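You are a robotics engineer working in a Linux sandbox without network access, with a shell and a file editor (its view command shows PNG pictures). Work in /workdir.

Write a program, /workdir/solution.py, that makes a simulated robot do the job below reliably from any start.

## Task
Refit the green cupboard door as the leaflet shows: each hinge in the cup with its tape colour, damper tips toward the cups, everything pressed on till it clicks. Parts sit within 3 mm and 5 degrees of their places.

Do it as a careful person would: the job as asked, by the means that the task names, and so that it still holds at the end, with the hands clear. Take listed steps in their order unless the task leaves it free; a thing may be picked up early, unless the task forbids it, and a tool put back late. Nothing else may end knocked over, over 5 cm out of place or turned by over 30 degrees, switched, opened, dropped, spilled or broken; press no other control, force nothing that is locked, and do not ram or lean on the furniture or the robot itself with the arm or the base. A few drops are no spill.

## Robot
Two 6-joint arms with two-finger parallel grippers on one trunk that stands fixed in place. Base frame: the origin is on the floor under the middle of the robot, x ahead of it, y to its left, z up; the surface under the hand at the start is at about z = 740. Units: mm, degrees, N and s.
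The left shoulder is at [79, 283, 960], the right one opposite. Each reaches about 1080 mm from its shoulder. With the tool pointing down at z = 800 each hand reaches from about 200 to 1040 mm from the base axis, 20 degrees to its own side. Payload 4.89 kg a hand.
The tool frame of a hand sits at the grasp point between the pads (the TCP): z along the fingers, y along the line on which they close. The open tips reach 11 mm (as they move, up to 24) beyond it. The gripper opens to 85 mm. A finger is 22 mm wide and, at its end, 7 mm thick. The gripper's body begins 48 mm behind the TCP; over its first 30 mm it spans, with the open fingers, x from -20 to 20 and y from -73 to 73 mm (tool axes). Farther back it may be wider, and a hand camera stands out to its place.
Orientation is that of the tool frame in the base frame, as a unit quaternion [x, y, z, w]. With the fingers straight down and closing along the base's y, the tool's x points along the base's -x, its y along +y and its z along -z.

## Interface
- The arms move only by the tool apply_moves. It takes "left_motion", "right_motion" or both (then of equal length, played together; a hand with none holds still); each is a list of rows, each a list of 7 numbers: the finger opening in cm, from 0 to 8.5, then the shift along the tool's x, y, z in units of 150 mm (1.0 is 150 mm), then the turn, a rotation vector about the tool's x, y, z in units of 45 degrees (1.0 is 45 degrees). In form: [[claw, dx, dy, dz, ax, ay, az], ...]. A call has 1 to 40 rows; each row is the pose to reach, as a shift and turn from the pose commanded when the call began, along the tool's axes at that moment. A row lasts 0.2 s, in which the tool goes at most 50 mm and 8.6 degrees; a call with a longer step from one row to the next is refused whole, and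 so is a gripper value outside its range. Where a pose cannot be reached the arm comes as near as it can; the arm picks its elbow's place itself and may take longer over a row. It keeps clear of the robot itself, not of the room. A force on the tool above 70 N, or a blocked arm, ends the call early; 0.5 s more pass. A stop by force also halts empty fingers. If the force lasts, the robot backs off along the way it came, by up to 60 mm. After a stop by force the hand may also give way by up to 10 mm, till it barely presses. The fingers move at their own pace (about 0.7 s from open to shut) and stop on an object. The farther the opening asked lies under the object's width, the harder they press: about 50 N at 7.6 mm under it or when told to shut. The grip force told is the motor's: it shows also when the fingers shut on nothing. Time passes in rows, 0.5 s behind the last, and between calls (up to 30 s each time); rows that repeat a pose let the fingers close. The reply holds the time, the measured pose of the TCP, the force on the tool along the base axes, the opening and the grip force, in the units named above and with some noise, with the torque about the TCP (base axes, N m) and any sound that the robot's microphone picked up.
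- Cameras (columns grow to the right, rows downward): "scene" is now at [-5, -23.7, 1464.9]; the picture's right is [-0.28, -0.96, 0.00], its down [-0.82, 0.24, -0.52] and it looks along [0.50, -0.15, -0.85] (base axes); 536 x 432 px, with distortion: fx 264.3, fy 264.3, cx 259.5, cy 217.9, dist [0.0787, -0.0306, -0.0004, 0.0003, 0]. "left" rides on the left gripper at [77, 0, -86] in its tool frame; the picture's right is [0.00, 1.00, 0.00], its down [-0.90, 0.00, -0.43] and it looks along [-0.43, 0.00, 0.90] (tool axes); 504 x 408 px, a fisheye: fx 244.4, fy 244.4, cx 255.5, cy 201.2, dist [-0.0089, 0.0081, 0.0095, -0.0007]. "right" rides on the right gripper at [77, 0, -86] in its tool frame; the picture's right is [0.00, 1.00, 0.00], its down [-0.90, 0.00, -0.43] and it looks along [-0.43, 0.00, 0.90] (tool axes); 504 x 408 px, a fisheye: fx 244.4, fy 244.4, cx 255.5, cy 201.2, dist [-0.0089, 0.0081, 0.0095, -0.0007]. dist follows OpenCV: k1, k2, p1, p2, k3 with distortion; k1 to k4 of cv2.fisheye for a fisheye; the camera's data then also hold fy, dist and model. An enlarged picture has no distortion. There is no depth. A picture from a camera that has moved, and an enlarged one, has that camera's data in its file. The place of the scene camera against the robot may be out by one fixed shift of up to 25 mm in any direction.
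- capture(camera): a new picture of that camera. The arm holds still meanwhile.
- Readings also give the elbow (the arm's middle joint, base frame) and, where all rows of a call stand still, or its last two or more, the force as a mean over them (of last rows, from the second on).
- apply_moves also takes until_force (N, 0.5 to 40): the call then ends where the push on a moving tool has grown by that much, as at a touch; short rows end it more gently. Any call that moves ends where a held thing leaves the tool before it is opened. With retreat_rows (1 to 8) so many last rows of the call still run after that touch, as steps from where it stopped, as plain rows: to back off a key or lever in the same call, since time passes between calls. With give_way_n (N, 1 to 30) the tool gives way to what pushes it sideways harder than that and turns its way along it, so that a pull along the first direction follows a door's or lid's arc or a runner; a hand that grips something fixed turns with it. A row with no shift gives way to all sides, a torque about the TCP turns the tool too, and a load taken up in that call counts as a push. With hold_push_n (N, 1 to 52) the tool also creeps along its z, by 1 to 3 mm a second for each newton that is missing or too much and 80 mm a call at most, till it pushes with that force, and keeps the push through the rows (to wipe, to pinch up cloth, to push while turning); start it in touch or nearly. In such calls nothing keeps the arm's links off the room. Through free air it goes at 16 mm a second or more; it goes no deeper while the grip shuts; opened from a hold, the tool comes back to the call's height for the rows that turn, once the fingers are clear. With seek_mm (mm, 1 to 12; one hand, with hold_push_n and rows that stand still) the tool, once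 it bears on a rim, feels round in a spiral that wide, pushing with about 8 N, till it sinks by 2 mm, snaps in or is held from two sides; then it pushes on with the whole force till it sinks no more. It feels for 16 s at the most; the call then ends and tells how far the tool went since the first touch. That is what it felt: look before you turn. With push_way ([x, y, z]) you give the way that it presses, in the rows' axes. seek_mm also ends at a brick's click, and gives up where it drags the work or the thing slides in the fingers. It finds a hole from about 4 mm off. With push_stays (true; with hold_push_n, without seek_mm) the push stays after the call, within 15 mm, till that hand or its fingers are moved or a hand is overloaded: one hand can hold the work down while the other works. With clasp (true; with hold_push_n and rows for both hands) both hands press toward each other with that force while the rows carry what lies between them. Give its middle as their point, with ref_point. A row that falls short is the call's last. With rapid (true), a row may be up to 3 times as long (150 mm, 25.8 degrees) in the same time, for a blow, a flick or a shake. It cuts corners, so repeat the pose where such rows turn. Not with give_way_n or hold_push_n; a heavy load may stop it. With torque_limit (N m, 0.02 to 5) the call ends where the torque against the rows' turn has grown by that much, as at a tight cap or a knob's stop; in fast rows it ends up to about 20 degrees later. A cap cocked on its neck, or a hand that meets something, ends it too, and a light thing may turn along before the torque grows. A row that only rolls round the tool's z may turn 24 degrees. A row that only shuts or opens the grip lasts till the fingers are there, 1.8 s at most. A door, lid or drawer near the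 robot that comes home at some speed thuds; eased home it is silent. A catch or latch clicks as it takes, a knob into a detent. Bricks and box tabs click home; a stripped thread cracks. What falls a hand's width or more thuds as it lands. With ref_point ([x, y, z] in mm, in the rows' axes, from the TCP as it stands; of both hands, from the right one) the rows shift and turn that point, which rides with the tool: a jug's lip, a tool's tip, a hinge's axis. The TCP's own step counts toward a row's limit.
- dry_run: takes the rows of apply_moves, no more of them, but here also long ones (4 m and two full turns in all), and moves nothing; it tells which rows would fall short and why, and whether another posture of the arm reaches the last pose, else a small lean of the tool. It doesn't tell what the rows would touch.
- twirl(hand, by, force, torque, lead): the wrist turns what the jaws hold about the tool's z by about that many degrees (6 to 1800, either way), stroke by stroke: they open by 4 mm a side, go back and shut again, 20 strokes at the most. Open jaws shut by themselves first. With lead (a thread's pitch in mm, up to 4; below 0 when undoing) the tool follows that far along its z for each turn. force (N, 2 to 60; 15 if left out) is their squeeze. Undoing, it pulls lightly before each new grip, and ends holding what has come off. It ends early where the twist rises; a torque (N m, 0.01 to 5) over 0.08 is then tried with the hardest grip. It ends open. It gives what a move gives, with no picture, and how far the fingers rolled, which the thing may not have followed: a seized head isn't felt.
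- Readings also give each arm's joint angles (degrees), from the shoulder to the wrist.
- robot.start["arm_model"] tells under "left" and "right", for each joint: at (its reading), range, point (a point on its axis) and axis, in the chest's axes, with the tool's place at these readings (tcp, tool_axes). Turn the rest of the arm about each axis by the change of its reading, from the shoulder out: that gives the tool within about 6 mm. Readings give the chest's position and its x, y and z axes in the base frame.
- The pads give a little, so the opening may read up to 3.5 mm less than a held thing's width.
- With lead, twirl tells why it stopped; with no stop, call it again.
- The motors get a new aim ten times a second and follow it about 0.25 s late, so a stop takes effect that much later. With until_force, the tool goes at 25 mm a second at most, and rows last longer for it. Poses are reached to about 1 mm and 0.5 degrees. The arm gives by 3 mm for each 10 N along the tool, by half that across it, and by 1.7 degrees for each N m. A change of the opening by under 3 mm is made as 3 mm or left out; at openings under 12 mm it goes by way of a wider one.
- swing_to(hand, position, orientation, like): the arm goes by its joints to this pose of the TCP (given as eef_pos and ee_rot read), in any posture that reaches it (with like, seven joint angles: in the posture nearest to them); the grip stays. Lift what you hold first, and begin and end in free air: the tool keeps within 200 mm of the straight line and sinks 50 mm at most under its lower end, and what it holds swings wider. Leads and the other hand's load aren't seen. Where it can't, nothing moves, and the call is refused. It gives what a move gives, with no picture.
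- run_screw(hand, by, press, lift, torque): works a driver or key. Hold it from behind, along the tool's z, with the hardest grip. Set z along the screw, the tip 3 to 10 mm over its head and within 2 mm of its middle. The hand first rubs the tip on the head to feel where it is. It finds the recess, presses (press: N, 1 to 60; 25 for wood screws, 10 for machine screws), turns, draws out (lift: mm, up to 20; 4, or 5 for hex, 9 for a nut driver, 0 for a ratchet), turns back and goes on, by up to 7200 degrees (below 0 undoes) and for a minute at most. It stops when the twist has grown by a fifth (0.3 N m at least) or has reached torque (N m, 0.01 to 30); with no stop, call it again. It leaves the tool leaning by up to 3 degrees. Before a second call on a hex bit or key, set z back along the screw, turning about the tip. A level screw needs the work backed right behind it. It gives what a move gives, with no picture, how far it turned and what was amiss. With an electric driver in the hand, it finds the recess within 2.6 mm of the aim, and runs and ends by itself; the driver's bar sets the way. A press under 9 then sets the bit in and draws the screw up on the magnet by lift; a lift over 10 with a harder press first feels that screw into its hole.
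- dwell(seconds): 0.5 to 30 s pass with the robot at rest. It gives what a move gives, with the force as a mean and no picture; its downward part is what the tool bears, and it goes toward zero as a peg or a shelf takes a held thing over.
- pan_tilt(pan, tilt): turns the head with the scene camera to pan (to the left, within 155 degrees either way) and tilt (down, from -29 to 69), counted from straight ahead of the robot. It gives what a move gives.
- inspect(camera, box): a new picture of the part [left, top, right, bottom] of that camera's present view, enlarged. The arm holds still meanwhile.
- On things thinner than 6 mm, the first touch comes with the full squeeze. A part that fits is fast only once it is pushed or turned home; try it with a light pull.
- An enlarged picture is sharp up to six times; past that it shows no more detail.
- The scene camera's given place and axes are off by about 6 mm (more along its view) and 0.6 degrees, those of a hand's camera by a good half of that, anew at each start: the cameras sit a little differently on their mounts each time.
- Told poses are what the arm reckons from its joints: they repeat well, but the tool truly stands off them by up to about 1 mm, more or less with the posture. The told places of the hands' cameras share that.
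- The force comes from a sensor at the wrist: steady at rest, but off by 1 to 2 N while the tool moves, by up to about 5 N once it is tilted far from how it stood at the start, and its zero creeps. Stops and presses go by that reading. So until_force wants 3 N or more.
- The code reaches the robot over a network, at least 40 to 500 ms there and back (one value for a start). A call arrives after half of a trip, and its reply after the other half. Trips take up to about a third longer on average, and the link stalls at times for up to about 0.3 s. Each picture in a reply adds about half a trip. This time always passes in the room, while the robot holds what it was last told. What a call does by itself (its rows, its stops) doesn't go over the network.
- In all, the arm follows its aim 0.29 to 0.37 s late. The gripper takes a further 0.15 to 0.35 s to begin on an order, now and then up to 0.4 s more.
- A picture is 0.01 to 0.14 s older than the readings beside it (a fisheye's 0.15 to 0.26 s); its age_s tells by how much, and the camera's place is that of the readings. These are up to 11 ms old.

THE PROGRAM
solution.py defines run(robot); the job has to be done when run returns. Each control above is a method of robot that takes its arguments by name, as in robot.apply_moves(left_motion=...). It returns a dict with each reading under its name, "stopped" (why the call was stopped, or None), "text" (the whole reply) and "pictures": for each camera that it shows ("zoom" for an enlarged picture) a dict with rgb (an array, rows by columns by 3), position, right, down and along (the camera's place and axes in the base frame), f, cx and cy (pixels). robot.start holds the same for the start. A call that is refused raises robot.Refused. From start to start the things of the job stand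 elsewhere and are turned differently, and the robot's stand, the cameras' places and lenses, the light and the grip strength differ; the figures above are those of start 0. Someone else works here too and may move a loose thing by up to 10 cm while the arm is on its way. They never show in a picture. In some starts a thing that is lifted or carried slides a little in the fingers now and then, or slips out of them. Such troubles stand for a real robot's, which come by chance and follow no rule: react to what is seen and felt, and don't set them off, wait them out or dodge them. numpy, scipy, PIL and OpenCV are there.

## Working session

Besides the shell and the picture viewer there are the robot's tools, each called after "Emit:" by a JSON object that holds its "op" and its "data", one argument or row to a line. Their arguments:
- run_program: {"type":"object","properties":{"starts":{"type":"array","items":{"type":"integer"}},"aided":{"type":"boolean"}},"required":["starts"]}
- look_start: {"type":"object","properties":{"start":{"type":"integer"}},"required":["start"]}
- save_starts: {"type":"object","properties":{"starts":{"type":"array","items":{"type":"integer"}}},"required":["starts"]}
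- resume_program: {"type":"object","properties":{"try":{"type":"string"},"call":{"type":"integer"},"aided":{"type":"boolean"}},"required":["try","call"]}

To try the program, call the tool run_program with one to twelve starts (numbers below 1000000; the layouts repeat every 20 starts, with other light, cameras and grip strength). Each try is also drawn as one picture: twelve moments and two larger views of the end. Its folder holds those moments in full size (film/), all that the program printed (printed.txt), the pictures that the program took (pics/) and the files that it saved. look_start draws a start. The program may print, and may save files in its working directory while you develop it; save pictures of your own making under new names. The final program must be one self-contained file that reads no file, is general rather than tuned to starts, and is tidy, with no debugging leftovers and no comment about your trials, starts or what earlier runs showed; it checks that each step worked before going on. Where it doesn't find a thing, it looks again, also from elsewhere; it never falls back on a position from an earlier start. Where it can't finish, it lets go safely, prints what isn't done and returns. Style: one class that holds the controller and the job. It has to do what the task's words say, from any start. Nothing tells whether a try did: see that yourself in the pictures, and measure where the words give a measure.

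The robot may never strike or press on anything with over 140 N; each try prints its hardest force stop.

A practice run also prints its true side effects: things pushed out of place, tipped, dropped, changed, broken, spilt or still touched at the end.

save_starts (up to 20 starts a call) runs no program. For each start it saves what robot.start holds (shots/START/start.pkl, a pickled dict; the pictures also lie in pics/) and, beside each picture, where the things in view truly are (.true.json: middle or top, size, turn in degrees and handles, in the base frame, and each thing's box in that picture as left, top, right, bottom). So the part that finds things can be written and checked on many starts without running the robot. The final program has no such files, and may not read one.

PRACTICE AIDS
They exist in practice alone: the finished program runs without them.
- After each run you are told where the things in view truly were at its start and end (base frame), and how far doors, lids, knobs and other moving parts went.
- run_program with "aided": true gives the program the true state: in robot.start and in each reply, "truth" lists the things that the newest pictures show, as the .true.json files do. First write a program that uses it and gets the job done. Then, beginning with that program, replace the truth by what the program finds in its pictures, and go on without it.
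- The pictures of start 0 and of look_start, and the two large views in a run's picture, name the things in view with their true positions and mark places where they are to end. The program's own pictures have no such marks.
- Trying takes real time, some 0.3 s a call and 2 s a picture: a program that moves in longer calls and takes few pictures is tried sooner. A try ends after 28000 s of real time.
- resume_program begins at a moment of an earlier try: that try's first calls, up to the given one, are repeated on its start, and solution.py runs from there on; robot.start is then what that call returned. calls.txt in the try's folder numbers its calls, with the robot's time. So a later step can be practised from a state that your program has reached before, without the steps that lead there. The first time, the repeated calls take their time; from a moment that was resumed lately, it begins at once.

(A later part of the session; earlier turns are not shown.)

```bash
cd /workdir; cat dev/g0.py dev/g1.py dev/g2.py
```

```text
"""Refits the cupboard door: hinges, flange covers, dampers, arm covers and buffers."""
import contextlib
import functools
import itertools
import re
from types import SimpleNamespace as Record

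import cv2
import numpy as np
from scipy import ndimage
from scipy.spatial.transform import Rotation

HANDS = ("left", "right")
X, Y, Z = np.eye(3)


# ---------------------------------------------------------------- rigid motions

def unit(v):
    v = np.asarray(v, float)
    return v / (np.linalg.norm(v, axis=-1, keepdims=True) + 1e-12)


def frame(rot=None, pos=(0, 0, 0)):
    out = np.eye(4)
    if rot is not None:
        out[:3, :3] = rot
    out[:3, 3] = pos
    return out


def shift(*pos):
    return frame(None, pos if len(pos) == 3 else pos[0])


def turn(axis, degrees):
    return frame(cv2.Rodrigues(np.radians(degrees) * np.asarray(axis, float))[0])


def twist(v):
    """The motion with shift v[:3] (mm) and rotation vector v[3:] (radians)."""
    return frame(cv2.Rodrigues(np.asarray(v[3:], float))[0], v[:3])


def untwist(pose):
    return np.r_[pose[:3, 3], Rotation.from_matrix(pose[:3, :3]).as_rotvec()]


def inverse(pose):
    return frame(pose[:3, :3].T, -pose[:3, :3].T @ pose[:3, 3])


def carry(pose, points):
    return np.asarray(points, float) @ pose[:3, :3].T + pose[:3, 3]


def angle_between(a, b):
    return float(np.degrees(np.arccos(np.clip(unit(a) @ unit(b), -1, 1))))


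def apart(a, b):
    """Distance and angle between two poses."""
    v = untwist(inverse(a) @ b)
    return float(np.linalg.norm(v[:3])), float(np.degrees(np.linalg.norm(v[3:])))


def yaw_of(pose):
    return float(np.degrees(np.arctan2(pose[1, 0], pose[0, 0])))


DOWN = turn(Y, 180)


# ---------------------------------------------------------------- arm kinematics

def arm_geometry(start, hand):
    """Link lengths and joint ranges of one arm, from the robot's own model."""
    model = start["arm_model"][hand]
    point, axis = np.array(model["point"]), np.array(model["axis"])
    across, tool_z = axis[1], np.array(model["tool_axes"])[2]
    flat = lambda v: np.linalg.norm(v - across * (v @ across))
    return Record(
        base=point[0] + start["chest position"], side=-np.sign(axis[0][2]),
        offset=(point[5] - point[0]) @ across, upper=flat(point[3] - point[1]),
        fore=flat(point[4] - point[3]), wrist=abs((point[6] - point[5]) @ axis[5]),
        tool=(np.array(model["tcp"]) - point[5]) @ tool_z,
        range=np.delete(np.array(model["range"]), 2, axis=0), barred=[])


def solve_arm(arm, poses):
    """Joint angles, their margin (below 0: out of reach) and the link ends, for many tool poses."""
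    poses = np.asarray(poses).reshape(-1, 4, 4)
    tool_x, tool_z = poses[:, :3, 0], poses[:, :3, 2]
    centre = poses[:, :3, 3] - arm.tool * tool_z - arm.base
    radius = np.hypot(centre[:, 0], centre[:, 1])
    heading = np.arctan2(centre[:, 1], centre[:, 0]) - np.arcsin(np.clip(arm.offset / radius, -1, 1))
    out = np.stack([np.cos(heading), np.sin(heading), 0 * heading], 1)
    across = np.cross(Z, out)
    wrist_axis = unit(np.cross(tool_z, across))
    wrist = centre - arm.wrist * wrist_axis
    u, h = (wrist * out).sum(1), wrist[:, 2]
    span = np.hypot(u, h)
    bend = np.arccos(np.clip((span ** 2 - arm.upper ** 2 - arm.fore ** 2) / (2 * arm.upper * arm.fore), -1, 1))
    lift = np.arctan2(u, h) - np.arctan2(arm.fore * np.sin(bend), arm.upper + arm.fore * np.cos(bend))
    pitch = np.arctan2(wrist_axis[:, 2], (wrist_axis * out).sum(1))
    swivel = np.arccos(np.clip(-arm.side * (tool_z * across).sum(1), -1, 1))
    roll = arm.side * np.arctan2((np.cross(wrist_axis, tool_x) * tool_z).sum(1), -(wrist_axis * tool_x).sum(1))
    joints = np.degrees(np.stack([-arm.side * heading, lift, bend, lift + bend + pitch, swivel, roll], 1))
    margin = np.minimum(joints - arm.range[:, 0], arm.range[:, 1] - joints).min(1)
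    margin = np.min([margin, (radius - abs(arm.offset)) / 4 - 4, joints[:, 2] - 14, 160 - joints[:, 2],
                     joints[:, 4] - 14, 166 - joints[:, 4]], axis=0)
    elbow = arm.upper * (np.sin(lift)[:, None] * out + np.cos(lift)[:, None] * Z)
    links = np.stack([elbow, wrist - arm.offset * across, wrist, centre], 1) + arm.base
    return joints, margin, links


# ---------------------------------------------------------------- solids and their edges

def edge_rows(points, tangent, first, second, radius=0.0, side=0.0):
    """Edge samples: point, tangent, the two face normals, rounding radius, side of a cylinder."""
    columns = [np.broadcast_to(c, points.shape) for c in (points, tangent, first, second)]
    return np.column_stack(columns + [np.full(len(points), radius), np.full(len(points), side)])


def between(a, b, spacing):
    count = max(1, int(np.linalg.norm(np.subtract(b, a)) / spacing + 0.37))
    return np.asarray(a, float) + np.outer((np.arange(count) + 0.5) / count, np.subtract(b, a))


def box(xs, ys, zs, rounding=0.0, spacing=2.0):
    low, high = np.sort(np.array([xs, ys, zs], float), axis=1).T
    middle, half = (low + high) / 2, (high - low) / 2
    inner, rows = half - rounding, []
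    for k in range(3):
        along, first, second = np.roll(np.eye(3), -k, axis=0)
        for a, b in itertools.product((-1, 1), repeat=2):
            centre = middle + (a * first + b * second) * inner
            points = between(centre - along * inner, centre + along * inner, spacing)
            rows.append(edge_rows(points, along, a * first, b * second, rounding))
    planes = np.column_stack([np.vstack([np.eye(3), -np.eye(3)]), np.r_[high, -low] - 0.2 * rounding])
    return Record(edges=np.vstack(rows), planes=planes, frame=shift(middle), half=half)


def circle(centre, axis, radius, spacing):
    count = max(10, int(2 * np.pi * radius / spacing + 0.37))
    angles = np.arange(count) * 2 * np.pi / count
    first = np.roll(axis, 1)
    outward = np.outer(np.cos(angles), first) + np.outer(np.sin(angles), np.cross(axis, first))
    return np.asarray(centre, float) + radius * outward, outward


def lathe(origin, axis, profile, spacing=2.0):
    """A convex round solid; profile lists (place along the axis, radius) in rising order."""
    origin, profile = np.asarray(origin, float), np.asarray(profile, float)
    slopes = unit(np.diff(profile, axis=0)[:, ::-1] * [-1, 1])
    normals, rows = np.vstack([[-1, 0], slopes, [1, 0]]), []
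    for k, (place, radius) in enumerate(profile):
        points, outward = circle(origin + place * axis, axis, radius, spacing)
        first, second = (n[0] * axis + n[1] * outward for n in normals[k:k + 2])
        rows.append(edge_rows(points, np.cross(axis, outward), first, second))
        if k and radius == profile[k - 1, 1]:
            points = between(origin + profile[k - 1, 0] * axis, origin + place * axis, spacing)
            rows += [edge_rows(points, axis, axis, axis, radius, side) for side in (-1, 1)]
    radius, (low, high) = profile[:, 1].max(), profile[[0, -1], 0]
    walls = np.vstack([circle(origin, axis, 1, 0.5)[1], axis, -axis])
    planes = np.column_stack([walls, walls @ origin + np.r_[[0.97 * radius] * (len(walls) - 2), high, -low]])
    return Record(edges=np.vstack(rows), planes=planes, frame=shift(origin + axis * (low + high) / 2),
                  half=radius * (1 - axis) + axis * (high - low) / 2)


def disc(centre, radius, spacing=2.0):
    """The rim of a hole or spot on a face that looks along z."""
    points, outward = circle(centre, Z, radius, spacing)
    return edge_rows(points, np.cross(Z, outward), Z, Z)


def placed_edges(rows, pose):
    directions = (rows[:, 3:12].reshape(-1, 3) @ pose[:3, :3].T).reshape(-1, 9)
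    return np.column_stack([carry(pose, rows[:, :3]), directions, rows[:, 12:]])


def placed(solid, pose):
    normals = solid.planes[:, :3] @ pose[:3, :3].T
    planes = np.column_stack([normals, solid.planes[:, 3] + normals @ pose[:3, 3]])
    return Record(edges=placed_edges(solid.edges, pose), planes=planes, frame=pose @ solid.frame, half=solid.half)


def shape(solids, marks=(), **more):
    """Convex solids and flat marks, put together."""
    edges = [s.edges for s in solids] + list(marks)
    signs = np.array(list(itertools.product((-1, 1), repeat=3)))
    corners = np.vstack([carry(s.frame, s.half * signs) for s in solids])
    return Record(edges=np.vstack(edges), owner=np.repeat(np.arange(len(edges)), [len(e) for e in edges]),
                  planes=np.vstack([s.planes for s in solids]),
                  firsts=np.cumsum([0] + [len(s.planes) for s in solids[:-1]]),
                  frames=np.array([s.frame for s in solids]), halves=np.array([s.half for s in solids]),
                  corners=corners, centre=(corners.min(0) + corners.max(0)) / 2,
                  size=np.ptp(corners, axis=0), solids=solids, marks=marks, **more)


def joined(things):
    """One shape out of several (shape, pose) pairs."""
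    return shape([placed(solid, pose) for body, pose in things for solid in body.solids],
                 [placed_edges(mark, pose) for body, pose in things for mark in body.marks])


def ray_hits(body, points, eye):
    """For each point and solid: does the solid lie between the point and the eye?"""
    rays = eye - points
    points = points + 0.15 * unit(rays)
    room, rate = body.planes[:, 3] - points @ body.planes[:, :3].T, rays @ body.planes[:, :3].T
    cross = room / np.where(np.abs(rate) < 1e-9, 1e-9, rate)
    enter = np.maximum.reduceat(np.where(rate <= -1e-9, cross, 0), body.firsts, axis=1)
    leave = np.minimum.reduceat(np.where(rate > -1e-9, cross, 1), body.firsts, axis=1)
    return np.maximum(enter, 0) < leave


def edge_points(rows, eye):
    """Where the edge samples appear from the eye, which of them face it, and which are creases."""
    points, tangent, first, second = rows[:, 0:3], rows[:, 3:6], rows[:, 6:9], rows[:, 9:12]
    radius, side = rows[:, 12], rows[:, 13]
    sight = eye - points
    facing = (first * sight).sum(1) > 0, (second * sight).sum(1) > 0
    crease = facing[0] & facing[1] & (side == 0)
    across, middle = unit(np.cross(tangent, sight)), unit(first + second)
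    across *= np.where(side == 0, np.sign((across * middle).sum(1)), side)[:, None]
    points = points + radius[:, None] * np.where(crease[:, None], middle, across)
    return points, facing[0] | facing[1] | (side != 0), crease & (radius > 0)


def visible_edges(body, eye, screens=()):
    """Index, place and softness of the edge samples seen from the eye (in the body's frame)."""
    points, facing, soft = edge_points(body.edges, eye)
    index = np.flatnonzero(facing)
    hits = ray_hits(body, points[index], eye)
    index = index[~(hits & (body.owner[index, None] != np.arange(hits.shape[1]))).any(1)]
    for other, to_other in screens:
        index = index[~ray_hits(other, carry(to_other, points[index]), carry(to_other, eye)).any(1)]
    return index, points[index], soft[index]


# ---------------------------------------------------------------- pictures

FREE = (0.01,) * 6
NEARBY = (0.25, 0.25, 0.25, 0.06, 0.06, 0.06)
LYING_FLAT = (0.05, 0.05, 20, 100, 100, 0.1)


def project(view, points):
    """Pixels of points that are given in the camera's frame."""
    return view.f * points[..., :2] / np.maximum(points[..., 2:], 1.0) + view.centre


def in_picture(view, pixels, margin=0):
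    height, width = view.rgb.shape[:2]
    return ((pixels >= margin) & (pixels <= np.array([width, height]) - 1 - margin)).all(-1)


def sample(image, pixels):
    pixels = pixels.astype(np.float32)
    return cv2.remap(image, pixels[..., 0], pixels[..., 1], cv2.INTER_LINEAR, borderMode=cv2.BORDER_REPLICATE)


def match_edges(view, body, to_camera, reach, screens=()):
    """Looks for each visible model edge in the picture, up to `reach` mm to either side."""
    eye = inverse(to_camera)[:3, 3]
    index, points, soft = visible_edges(body, eye, screens)
    pixels = project(view, carry(to_camera, points))
    heading = project(view, carry(to_camera, points + 0.1 * body.edges[index, 3:6])) - pixels
    scale = view.f / np.linalg.norm(points - eye, axis=1)
    keep = in_picture(view, pixels, 3) & (np.linalg.norm(heading, axis=1) > 0.02 * scale)
    if keep.sum() < 4:
        return None
    index, points, soft, pixels, scale = index[keep], points[keep], soft[keep], pixels[keep], scale[keep].mean()
    tangent = unit(heading[keep])
    normal = tangent[:, ::-1] * [1, -1]
    span = max(reach * scale, 1.6)
    stride = max(0.6, span / 20)
    steps = np.arange(-int(span / stride) - 3, int(span / stride) + 4) * stride
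    line = pixels[:, None] + steps[:, None] * normal[:, None]
    image = view.smooth if stride < 1.2 else cv2.GaussianBlur(view.smooth, (0, 0), 0.6 * stride)
    profile = sum(sample(image, line + k * tangent[:, None]).astype(np.float32) for k in (-1.5, 0, 1.5)) / 3
    slope = np.linalg.norm(profile[:, 2:] - profile[:, :-2], axis=2) / (2 * min(stride, 1.0))
    contrast = (slope / (profile[:, 1:-1].mean(2) + 45))[:, 1:-1]
    before, here, after = slope[:, :-2], slope[:, 1:-1], slope[:, 2:]
    strength = np.where((here >= before) & (here > after), contrast ** 2 / (contrast ** 2 + 0.035 ** 2), 0)
    steps = steps[2:-2]
    best = np.argmax(strength * np.exp(-0.7 * (steps / span) ** 2), axis=1)
    pick = lambda a: a[np.arange(len(best)), best]
    bend = np.minimum(pick(before) - 2 * pick(here) + pick(after), -1e-6)
    offset = steps[best] + stride * np.clip(0.5 * (pick(before) - pick(after)) / bend, -0.5, 0.5)
    return Record(view=view, index=index, points=points, soft=soft, normal=normal, scale=scale,
                  found=pixels + offset[:, None] * normal, strength=pick(strength), miss=offset / scale,
                  weight=pick(strength) * np.where(soft, 0.15, 1.0))


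def misses(match, to_camera):
    """How far, in mm, the model's edge points lie from the edges found for them."""
    pixels = project(match.view, carry(to_camera, match.points))
    return ((pixels - match.found) * match.normal).sum(1) / match.scale


def robust_step(residuals, size, weight, width, stiffness):
    """One reweighted Gauss-Newton solution of residuals(step) = 0; returns it with its normal matrix."""
    base = residuals(np.zeros(size))
    slopes = np.column_stack([(residuals(1e-4 * e) - base) / 1e-4 for e in np.eye(size)])
    step = np.zeros(size)
    for spread in (2.5 * width, 1.5 * width, width, width):
        w = weight / (1 + ((base + slopes @ step) / spread) ** 2) ** 2
        normal = slopes.T @ (slopes * w[:, None]) + stiffness[0]
        step = np.linalg.solve(normal, stiffness[1] - slopes.T @ (w * base))
    return step, normal


def screens_for(others, pose):
    return [(body, inverse(place) @ pose) for body, place in others]


def refine(body, pose, views, reaches, others=(), trust=FREE):
    """Fits the pose of a body to the edges in the views; trust (per mm, per degree) holds it to the guess."""
    guess, pivot = pose, shift(body.centre)
    stiffness = np.diag((np.array(trust) * np.repeat([1, 57.3], 3)) ** 2)
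    for reach in reaches:
        matches = [match_edges(v, body, inverse(v.pose) @ pose, reach, screens_for([*others, *v.screens], pose))
                   for v in views]
        matches = [m for m in matches if m]
        if not matches:
            break
        before = [inverse(m.view.pose) @ pose @ pivot for m in matches]

        def residuals(step):
            change = twist(step) @ inverse(pivot)
            return np.concatenate([misses(m, b @ change) for m, b in zip(matches, before)])

        pull = stiffness @ untwist(inverse(pose @ pivot) @ guess @ pivot)
        step, _ = robust_step(residuals, 6, np.concatenate([m.weight for m in matches]),
                              max(0.15, reach / 3), (stiffness, pull))
        pose = pose @ pivot @ twist(step) @ inverse(pivot)
    return pose


def agreement(body, pose, views, tolerance, others=(), discount=None):
    """The share of the body's visible edges that the views show within the tolerance, and their number."""
    total = count = 0.0
    for view in views:
        match = match_edges(view, body, inverse(view.pose) @ pose, 2 * tolerance,
                            screens_for([*others, *view.screens], pose))
        if match:
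            weight = np.where(match.soft, 0.5, 1.0)
            allowed = tolerance + 0.4 * match.soft
            support = match.strength * np.exp(-0.5 * (match.miss / allowed) ** 2)
            if discount:
                borrowed = sample(view.known, match.found[None])[0] > 0
                support = np.where(borrowed, np.minimum(support, discount), support)
            total += weight @ support
            count += weight.sum()
    return total / max(count, 1.0), count


# ---------------------------------------------------------------- the things of the job

SIDES = (1, -1)
DOOR_HEIGHT = 31.0
CUP, DOWEL, BUFFER_HOLE = np.array([87.5, 105, 0]), np.array([-9.5, 23.5, 0]), np.array([-88, 150, 0])


def mirrored(point, side):
    return point * [1, side, 1]


def door_shape():
    """Origin in the middle of the top face; the cups lie toward +x."""
    marks = [disc(mirrored(CUP, s), 17.75) for s in SIDES]
    marks += [disc(mirrored(CUP, s) + mirrored(DOWEL, t), 4.47, 1.5) for s in SIDES for t in SIDES]
    marks += [disc(mirrored(BUFFER_HOLE, s), 3.47, 1.3) for s in SIDES]
    return shape([box((-110, 110), (-180, 180), (-19, 0), 0, 4)], marks)


def jig_shape():
    """The rail and the stops round the door, in the door's frame."""
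    solids, screws = [box((140, 170), (-125, 125), (-DOOR_HEIGHT, 4), 1, 4)], []
    for s in SIDES:
        solids.append(box((-30, 30), (s * 181.2, s * 193.1), (-DOOR_HEIGHT, -7.6), 1, 4))
        screws.append(disc((155, s * 60, 4.3), 3.8))
        for t in SIDES:
            solids.append(box((t * 111.2, t * 123), (s * 128, s * 168), (-19, -7.6), 1, 4))
            solids.append(box((t * 80, t * 123.2), (s * 120, s * 172.5), (-DOOR_HEIGHT, -19), 1, 4))
            screws.append(disc((t * 18.2, s * 187.2, -7.3), 3.7))
    return shape(solids, screws)


def board_shape():
    return shape([box((-150, 150), (-55, 55), (0, 10), 0, 4), box((106, 117), (-20, 20), (10, 25), 0.8, 3)],
                 [disc((-125, 0, 10), 3.6)])


def leaflet_shape():
    """Origin in the middle of the front foot; the sheet leans back toward +x."""
    return shape([placed(box((0, 1), (-210, 210), (0, 300), 0, 4), turn(Y, 28)),
                  box((0, 193), (-210, 210), (0, 1), 0, 4)])


def hinge_shape():
    """Origin in the middle of the cup, level with the door's face; the arm lies toward +x."""
    solids = [lathe((0, 0, 0), Z, [(-11.3, 17.3), (0, 17.3)]), lathe((0, 0, 0), Z, [(0, 18.6), (0.45, 18.6)]),
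              box((-18, -3), (-31, 31), (0, 1.6), 0.3), box((2.75, 12), (-7.4, 7.4), (0, 11.7), 1.2),
              box((9.2, 109.7), (-9.1, 9.1), (3.4, 19.4), 1.55), box((86.2, 104.9), (-9.25, 9.25), (3.25, 19.55), 1.55)]
    solids += [lathe(mirrored(DOWEL, s), Z, [(-9, 3.75), (0, 3.75)]) for s in SIDES]
    solids += [box((x - 0.73, x + 0.73), (-7.9, 7.9), (18.4, 20.35), 0.3) for x in (18.05, 51.1, 82.15)]
    return shape(solids, [disc((x, 0, 19.4), 3.55, 1.5) for x in (59.6, 73.6)], name="hinge", turns=1)


def legs(length, inner, outer, height):
    return [box((-length, length), (s * inner, s * outer), (0, height), 0.4) for s in SIDES]


def flange_cover_shape():
    return shape([box((-11.5, 11.5), (-35, 35), (2.9, 10.65), 1.55), *legs(11, 31.5, 35, 2.9)],
                 name="flange cover", turns=2)


def damper_shape():
    tip = lathe((0, 0, 18), X, [(-26.05, 2.6), (-25.15, 3.5), (-14.5, 3.5)], 1.5)
    return shape([box((-14.5, 14.5), (-12.5, 12.5), (10.1, 24.1), 1.6), tip, *legs(14.5, 9.5, 12.55, 10.1)],
                 name="damper", turns=1)


def arm_cover_shape():
    return shape([box((-13.45, 13.45), (-12.45, 12.45), (10.05, 13.35), 1.27), *legs(13.45, 9.55, 12.55, 10.05)],
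                 name="arm cover", turns=2)


def buffer_shape():
    return shape([lathe((0, 0, 0), Z, [(0, 7), (8.9, 7), (10.9, 4.96)], 1.4),
                  lathe((0, 0, 0), Z, [(-7.24, 1.75), (-6.04, 3), (0, 3)], 1.4)], name="buffer", turns=0)


DOOR, JIG, BOARD, LEAFLET = door_shape(), jig_shape(), board_shape(), leaflet_shape()
TABLE = shape([box((0, 900), (-1400, 0), (-25, 0), 0, 4.5)])
KINDS = HINGE, FLANGE_COVER, DAMPER, ARM_COVER, BUFFER = (
    hinge_shape(), flange_cover_shape(), damper_shape(), arm_cover_shape(), buffer_shape())
```

```bash
cd /workdir; cat dev/g3.py
```

```text
# ---------------------------------------------------------------- finding things

BINS, NEUTRAL, TEMPLATE_POINTS = 8, 0.38, 60


def tint(rgb):
    rgb = np.asarray(rgb, np.float32) + 12
    return rgb / rgb.mean(-1, keepdims=True)


def is_coloured(view, pixels):
    return np.linalg.norm(tint(sample(view.smooth, pixels[None])[0]) - view.grey, axis=1) > 0.2


def pixels_of(view, points):
    return project(view, carry(inverse(view.pose), points))


def on_level(view, pixels, height):
    """Where the rays through the pixels meet a level plane."""
    rays = np.column_stack([(pixels - view.centre) / view.f, np.ones(len(pixels))]) @ view.pose[:3, :3].T
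    return view.pose[:3, 3] + rays * ((height - view.pose[2, 3]) / np.minimum(rays[:, 2:], -0.05))


def picture_edges(view):
    """Pixels, directions and strengths of the edges in a picture."""
    image = view.smooth.astype(np.float32)
    slopes = np.stack([cv2.Sobel(image, cv2.CV_32F, k, 1 - k) for k in (1, 0)], -1)
    channel = (slopes ** 2).sum(-1).argmax(-1)
    slope = np.take_along_axis(slopes, channel[..., None, None], 2)[:, :, 0] / (image.mean(2)[..., None] + 45) / 5
    contrast = np.linalg.norm(slope, axis=2)
    least = max(0.018, 3.5 * np.median(contrast))
    across, down = np.moveaxis((slope * 4000).astype(np.int16), 2, 0).copy()
    rows, columns = np.nonzero(cv2.Canny(across, down, 4000 * least, 7000 * least, L2gradient=True))
    contrast = contrast[rows, columns]
    return (np.column_stack([columns, rows]).astype(float), unit(slope[rows, columns, ::-1] * [1, -1]),
            contrast ** 2 / (contrast ** 2 + 0.025 ** 2))


def sift_edges(view, things, only_grey=True):
    """Keeps the edges that no known thing accounts for, and marks where the view is blind."""
    pixels, tangent, strength = view.edges
    blind, known = np.zeros((2, *view.rgb.shape[:2]), np.uint8)
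    for body, pose in [*things, *view.screens]:
        to_camera = inverse(view.pose) @ pose
        corners = carry(to_camera, body.corners).reshape(-1, 8, 3)
        scale = view.f / max(np.linalg.norm(corners, axis=2).min(), 60)
        width = int(2.6 * scale + 1)
        if any(body is b for b in (DOOR, JIG, BOARD, TABLE)):
            index, points, _ = visible_edges(body, inverse(to_camera)[:3, 3])
            ends = points[:, None] + np.array([-2.4, 2.4])[:, None] * body.edges[index, None, 3:6]
            cv2.polylines(known, np.int32(project(view, carry(to_camera, ends)).clip(-9e3, 9e3)), False, 1, width)
            continue
        for solid in corners[corners[:, :, 2].max(1) > 1]:
            hull = cv2.convexHull(np.int32(project(view, solid).clip(-2e4, 2e4)))
            cv2.fillConvexPoly(blind, hull, 1)
            cv2.polylines(blind, [hull], True, 1, width)
    at = tuple(pixels.T[::-1].astype(int))
    keep = blind[at] == 0
    if only_grey and len(pixels):
        normal = 3 * tangent[:, ::-1] * [1, -1]
        keep &= ~(is_coloured(view, pixels + normal) & is_coloured(view, pixels - normal))
    view.loose, view.shared = keep & (known[at] == 0), keep & (known[at] > 0)
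    view.known, view.blind = known, blind


def level_grid(corner, size, cell):
    steps = np.stack(np.meshgrid(np.arange(size[0]), np.arange(size[1]), [0], indexing="ij"), -1)[:, :, 0]
    return corner + cell * steps


def direction_bins(tangent):
    return np.rint(np.arctan2(tangent[..., 1], tangent[..., 0]) * BINS / np.pi).astype(int) % BINS


def edge_map(view, corner, size, cell):
    """Edge strength by direction on a level grid, and which of its cells the view shows."""
    pixels, tangent, strength = view.edges
    points = on_level(view, pixels, corner[2])
    bins = direction_bins(on_level(view, pixels + tangent, corner[2]) - points)
    cells = np.rint((points - corner)[:, :2] / cell).astype(int)
    keep = ((cells >= 0) & (cells < size)).all(1)
    strength = strength * view.loose + NEUTRAL * view.shared
    out = np.zeros((BINS, *size), np.float32)
    np.maximum.at(out, (bins[keep], *cells[keep].T), strength[keep])
    grid = pixels_of(view, level_grid(corner, size, cell))
    return out, in_picture(view, grid, 2) & (sample(view.blind, grid) == 0)


def spread(strength):
    strength = np.maximum(strength, 0.65 * np.maximum(np.roll(strength, 1, 0), np.roll(strength, -1, 0)))
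    return np.maximum(strength, 0.7 * ndimage.maximum_filter(strength, (1, 3, 3)))


def find_outline(outline, views, corner, extent, yaws, cell=4.0):
    """The best pose, within an area, of an outline (edge samples) that lies flat at the corner's height."""
    rim = int(np.linalg.norm(outline[:, :2], axis=1).max() / cell) + 2
    size = (np.asarray(extent) / cell).astype(int)
    maps = [edge_map(v, corner - [rim * cell, rim * cell, 0], size + 2 * rim, cell) for v in views]
    support = sum((spread(strength) - NEUTRAL) * seen for strength, seen in maps)
    support /= np.maximum(sum(seen.astype(np.float32) for _, seen in maps), 1)
    best = -np.inf, None
    for yaw in yaws:
        rot = turn(Z, yaw)
        cells = np.rint(carry(rot, outline[:, :3])[:, :2] / cell).astype(int) + rim
        score = sum(support[k, i:i + size[0], j:j + size[1]]
                    for k, (i, j) in zip(direction_bins(carry(rot, outline[:, 3:6])), cells)) / len(outline)
        if score.max() > best[0]:
            best = score.max(), shift(corner + cell * np.r_[np.unravel_index(score.argmax(), size), 0]) @ rot
    return best


def loose_spots(views, corner, extent, cell=4.0):
    """Places where edges of several directions crowd that nothing accounts for, the strongest first."""
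    size = (np.asarray(extent) / cell).astype(int)
    angles = 2j * np.pi * np.arange(BINS) / BINS
    total, count = np.zeros((2, *size))
    for view in views:
        strength, seen = edge_map(view, corner, size, cell)
        strength = ndimage.gaussian_filter(strength * (strength > NEUTRAL + 0.01), (0, 8 / cell, 8 / cell))
        total += seen * np.sqrt(np.maximum(strength.sum(0) - np.abs(np.tensordot(np.exp(angles), strength, 1)), 0))
        count += seen
    crowd = (total / np.maximum(count, 1.3)) ** 2
    peaks = np.argwhere((crowd == ndimage.maximum_filter(crowd, 7)) & (crowd > 0.06))
    return [corner + cell * np.r_[p, 0] for p in peaks[np.argsort(-crowd[tuple(peaks.T)])]]


def sphere(count):
    height = 1 - (2 * np.arange(count) + 1) / count
    angle = np.arange(count) * np.pi * (3 - np.sqrt(5))
    radius = np.sqrt(1 - height ** 2)
    return np.column_stack([radius * np.cos(angle), radius * np.sin(angle), height])


def tipped(a, b):
    """The least rotation that takes the direction a to b."""
    axis = np.cross(a, b)
    return turn(unit(axis) if np.linalg.norm(axis) > 1e-6 else unit(np.cross(a, [0.6, 0.8, 0])), angle_between(a, b))


def prepare_search(body):
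    """Lists the ways in which a part can lie, and its outline from every side."""
    ups = np.vstack([np.eye(3), -np.eye(3), sphere(130)])
    if body.turns == 0:
        ups = np.array([turn(Y, a)[:3, 2] for a in range(0, 181, 15)])
    elif body.turns == 2:
        ups = ups[ups[:, 0] + 0.01 * ups[:, 1] >= 0]
    ups = ups[np.abs(ups) @ (body.size > 65) < 0.5]
    body.cell = float(np.clip(body.size.max() / 30, 1.5, 3.5))
    yaws = np.linspace(0, 360, int(np.pi * np.linalg.norm(body.size[:2]) / body.cell / 2.2), endpoint=False)
    body.lies = np.array([(turn(Z, yaw) @ tipped(up, Z))[:3, :3] for up in ups for yaw in yaws])
    body.sights, body.outlines, body.lengths = sphere(200), [], []
    for sight in body.sights:
        index, points, _ = visible_edges(body, body.centre + 300 * sight)
        length = np.cumsum(np.linalg.norm(np.cross(body.edges[index, 3:6], sight), axis=1))
        chosen = np.searchsorted(length, length[-1] * (np.arange(TEMPLATE_POINTS) + 0.5) / TEMPLATE_POINTS)
        body.outlines.append(np.stack([points[chosen] - body.centre, body.edges[index[chosen], 3:6]]))
        body.lengths.append(length[-1])
    body.outlines, body.lengths = np.array(body.outlines), np.array(body.lengths)


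def template_scores(body, view, centre, steps):
    """The support for each way the part can lie, at each cell of a level window round the centre."""
    rim = int(0.75 * np.linalg.norm(body.size) / body.cell) + 1
    width, reach = 2 * steps + 1, rim + steps
    strength, seen = edge_map(view, centre - reach * body.cell * (X + Y), (2 * reach + 1,) * 2, body.cell)
    support = np.where(seen, np.rint(4 * spread(strength)), 1).astype(np.uint8)
    windows = np.lib.stride_tricks.sliding_window_view(support, (width, width), (1, 2)).reshape(-1, width ** 2)
    eye = view.pose[:3, 3] - centre
    sight = np.argmax(eye @ body.lies @ body.sights.T, axis=1)
    points, tangent = np.moveaxis(body.outlines[sight] @ body.lies.transpose(0, 2, 1)[:, None], 1, 0)
    flat, ahead = (eye + (p - eye) * eye[2] / (eye[2] - p[..., 2:]) for p in (points, points + tangent))
    cells = np.clip(np.rint(flat[..., :2] / body.cell).astype(int) + rim, 0, 2 * rim)
    rows = np.ravel_multi_index((direction_bins(ahead - flat), cells[..., 0], cells[..., 1]),
                                (BINS, 2 * rim + 1, 2 * rim + 1))
    scores = np.zeros((len(rows), width ** 2), np.uint8)
    for column in rows.T:
        scores += windows[column]
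    return scores.reshape(-1, width, width), body.lengths[sight]


def same_pose(body, a, b, distance, angle):
    if np.linalg.norm(carry(a, body.centre) - carry(b, body.centre)) > distance:
        return False
    if body.turns == 0:
        return angle_between(a[:3, 2], b[:3, 2]) < angle
    return any(apart(a @ turn(Z, 180 * k), b)[1] < angle for k in range(body.turns))


def guess_poses(body, views, spot, radius, floors, count):
    """The likeliest poses of a part whose middle is near the spot and that lies on one of the floors."""
    centre = np.r_[spot[:2], np.mean(floors) + 12]
    steps = int((radius + 7) / body.cell) + 1
    maps = [template_scores(body, v, centre, steps) for v in views]
    worth = lambda scores, lengths: (scores / (4.0 * TEMPLATE_POINTS) - NEUTRAL) * lengths
    hope = sum(worth(scores.max((1, 2)), lengths) for scores, lengths in maps)
    cells, found = np.arange(-steps, steps + 1), []
    for k in np.argsort(-hope)[:120]:
        depth = -((body.corners - body.centre) @ body.lies[k, 2]).min()
        rises = np.arange(min(floors) - 3, max(floors) + 2, 3.0) + depth - centre[2]
        total = 0
        for view, (scores, lengths) in zip(views, maps):
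            eye = view.pose[:3, 3] - centre
            i, j = (np.clip(np.rint(e + (cells - e) * eye[2] / (eye[2] - rises[:, None])).astype(int) + steps,
                            0, 2 * steps) for e in eye[:2] / body.cell)
            total = total + worth(scores[k][i[:, :, None], j[:, None]], lengths[k])
        level, i, j = np.unravel_index(total.argmax(), total.shape)
        middle = centre + [cells[i] * body.cell, cells[j] * body.cell, rises[level]]
        found.append((total.max() / len(views), frame(body.lies[k], middle) @ shift(-body.centre)))
    best = []
    for score, pose in sorted(found, key=lambda f: -f[0]):
        if len(best) < count and not any(same_pose(body, pose, other, 6, 22) for _, other in best):
            best.append((score, pose))
    return best


def coloured_share(body, pose, views):
    """How much of what the views show within the body's outline is coloured, as wood is."""
    corners = carry(pose, body.corners).reshape(-1, 8, 3)
    bulky = body.halves.prod(1) > 0.2 * body.halves.prod(1).max()
    inside = (0.6 * corners + 0.4 * corners.mean(1, keepdims=True))[bulky].reshape(-1, 3)
    return float(np.mean([is_coloured(v, pixels_of(v, inside)).mean() for v in views]))


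def judge(body, pose, views, others, tolerance):
    """A sighting: the share of the body's edges that are there, and how much edge length that explains."""
    share, count = agreement(body, pose, views, tolerance, others, 0.5)
    share -= 0.5 * max(0.0, coloured_share(body, pose, views) - 0.4)
    return Record(body=body, pose=pose, share=share, worth=(share - NEUTRAL) * count / len(views))


def lowest_point(body, pose):
    edges = body.edges[body.edges[:, 13] == 0]
    return float((carry(pose, edges[:, :3])[:, 2] - edges[:, 12]).min())


def polish(sighting, views, others, floors, tolerance):
    """Shakes a fitted pose a few times in case a better fit lies close by, and tries it flat on a floor."""
    body, dice = sighting.body, np.random.default_rng(0)
    reaches = (3 * tolerance + 0.8, 3 * tolerance, 2 * tolerance, 1.5 * tolerance)
    lever = np.hypot(np.roll(body.size, 1), np.roll(body.size, 2)) / 2
    merit = lambda s: s.share - 0.03 * max(0, min(floors) - 1 - lowest_point(body, s.pose))
    for _ in range(6):
        shake = twist(dice.normal(size=6) * np.r_[0.8, 0.8, 1.2, 1.8 / lever])
        pose = sighting.pose @ shift(body.centre) @ shake @ shift(-body.centre)
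        rival = judge(body, refine(body, pose, views, reaches, others, NEARBY), views, others, tolerance)
        sighting = max(sighting, rival, key=merit)
    up = sighting.pose[2, :3]
    face = np.sign(up) * (np.abs(up) == np.abs(up).max())
    if angle_between(up, face) < 22 and body is not HINGE and body is not BUFFER:
        pose = sighting.pose @ shift(body.centre) @ tipped(face, up) @ shift(-body.centre)
        pose = shift(min(np.array(floors) - lowest_point(body, pose), key=abs) * Z) @ pose
        trust = np.r_[np.where(face, 1, 0.25), np.where(face, 0.06, 100)]
        level = judge(body, refine(body, pose, views, reaches, others, trust), views, others, tolerance)
        if level.share > merit(sighting) - 0.05:
            return level
    return sighting


def identify(spot, kinds, views, others, floors, tolerance):
    """The part that best accounts for the edges at a spot."""
    guesses = [(score, body, pose) for body in kinds
               for score, pose in guess_poses(body, views, spot, body.size.max() / 2, floors, 5)]
    guesses.sort(key=lambda g: -g[0])
    sightings = []
    for score, body, pose in guesses[:12]:
        if score > max(6, 0.5 * guesses[0][0]):
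            pose = refine(body, pose, views, (1.3 * body.cell, body.cell, 1.3, 1.0, 1.7 * tolerance), others, NEARBY)
            sightings.append(judge(body, pose, views, others, tolerance))
    sightings.sort(key=lambda s: -s.worth)
    leaders = [s for k, s in enumerate(sightings) if s.worth > 0.4 * sightings[0].worth
               and not any(t.body is s.body and same_pose(s.body, s.pose, t.pose, 5, 25) for t in sightings[:k])]
    return max((polish(s, views, others, floors, tolerance) for s in leaders[:3]), key=lambda s: s.worth, default=None)


# ---------------------------------------------------------------- cameras

def camera_pose(picture):
    axes = np.column_stack([picture["right"], picture["down"], picture["along"]])
    return frame(Rotation.from_matrix(axes).as_matrix(), picture["position"])


def view_of(picture, rgb):
    return Record(rgb=rgb, smooth=cv2.GaussianBlur(rgb, (0, 0), 0.8), f=picture["f"], screens=[],
                  centre=np.array([picture["cx"], picture["cy"]]), told=camera_pose(picture),
                  pose=camera_pose(picture))


def fisheye_pixel(lens, point):
    angle = np.radians(angle_between(point, Z))
    bent = angle * (1 + sum(k * angle ** (2 * n + 2) for n, k in enumerate(lens["dist"])))
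    return np.array([lens["cx"], lens["cy"]]) + lens["f"] * bent * unit(point[:2])


def grey_of(views):
    """The tint that grey things have in these pictures."""
    tints = np.concatenate([tint(v.rgb[::6, ::6]).reshape(-1, 3) for v in views])
    grey = np.ones(3)
    for share in (50, 40, 30):
        off = np.linalg.norm(tints - grey, axis=1)
        grey = np.median(tints[off <= np.percentile(off, share)], axis=0)
    return grey


def green_slab(picture, height):
    """The pose of the door-sized green patch in a picture of the head camera, if there is one."""
    matrix = np.array([[picture["f"], 0, picture["cx"]], [0, picture.get("fy", picture["f"]), picture["cy"]], [0, 0, 1]])
    view = view_of(picture, cv2.undistort(picture["rgb"], matrix, np.asarray(picture.get("dist", np.zeros(5)))))
    colour = tint(view.smooth) / grey_of([view])
    green = (colour[..., 1] - np.maximum(colour[..., 0], colour[..., 2]) > 0.07).astype(np.uint8)
    count, labels = cv2.connectedComponents(cv2.morphologyEx(green, cv2.MORPH_OPEN, np.ones((3, 3))))
    for label in np.argsort(-np.bincount(labels.ravel())[1:])[:4] + 1:
        points = on_level(view, np.argwhere(labels == label)[:, ::-1].astype(float), height)
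        corners = cv2.boxPoints(cv2.minAreaRect(points[:, :2].astype(np.float32)))
        short, long = sorted((corners[1] - corners[0], corners[2] - corners[1]), key=np.linalg.norm)
        if abs(np.linalg.norm(short) - 225) < 40 and abs(np.linalg.norm(long) - 360) < 45:
            short = short * np.sign(short @ corners.mean(0))
            return shift(*corners.mean(0), height) @ turn(Z, np.degrees(np.arctan2(short[1], short[0])))
    return None


def locate_door(view, guess, radius, yaws):
    """Finds the door in one picture, within a radius of the guess."""
    view.edges = picture_edges(view)
    sift_edges(view, [], only_grey=False)
    outline = DOOR.edges[DOOR.edges[:, 2] == 0]
    _, pose = find_outline(outline, [view], guess[:3, 3] - radius * (X + Y), (2 * radius, 2 * radius),
                           yaw_of(guess) + np.asarray(yaws), radius / 14)
    return refine(DOOR, pose, [view], (radius / 7, radius / 10, 1.5, 1, 1), [(JIG, pose)],
                  (0.02, 0.02, 0.02, 0.3, 0.3, 0.1))


def calibrate(views, door):
    """How the camera sits off its told place, and where the door lies at its known height, from its edges."""
    error = np.eye(4)
    stiffness = np.diag(np.array([0.05] * 3 + [20] * 3 + [0.01, 0.01, 1e3, 1e4, 1e4, 1]) ** 2)
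    for reach in (None, None, 2, 1.2, 0.8, 0.6):
        matches = [match_edges(v, DOOR, inverse(v.told @ error) @ door if reach else inverse(v.pose) @ v.door,
                               reach or 1.0, [(JIG, np.eye(4))]) for v in views]
        matches = [m for m in matches if m]

        def residuals(step):
            return np.concatenate([misses(m, inverse(m.view.told @ error @ twist(step[:6])) @ door @ twist(step[6:]))
                                   for m in matches])

        step, _ = robust_step(residuals, 12, np.concatenate([m.weight for m in matches]),
                              reach / 3 if reach else 4, (stiffness, np.zeros(12)))
        error, door = error @ twist(step[:6]), door @ twist(step[6:])
    return error, shift(door[:3, 3]) @ turn(Z, yaw_of(door))
```

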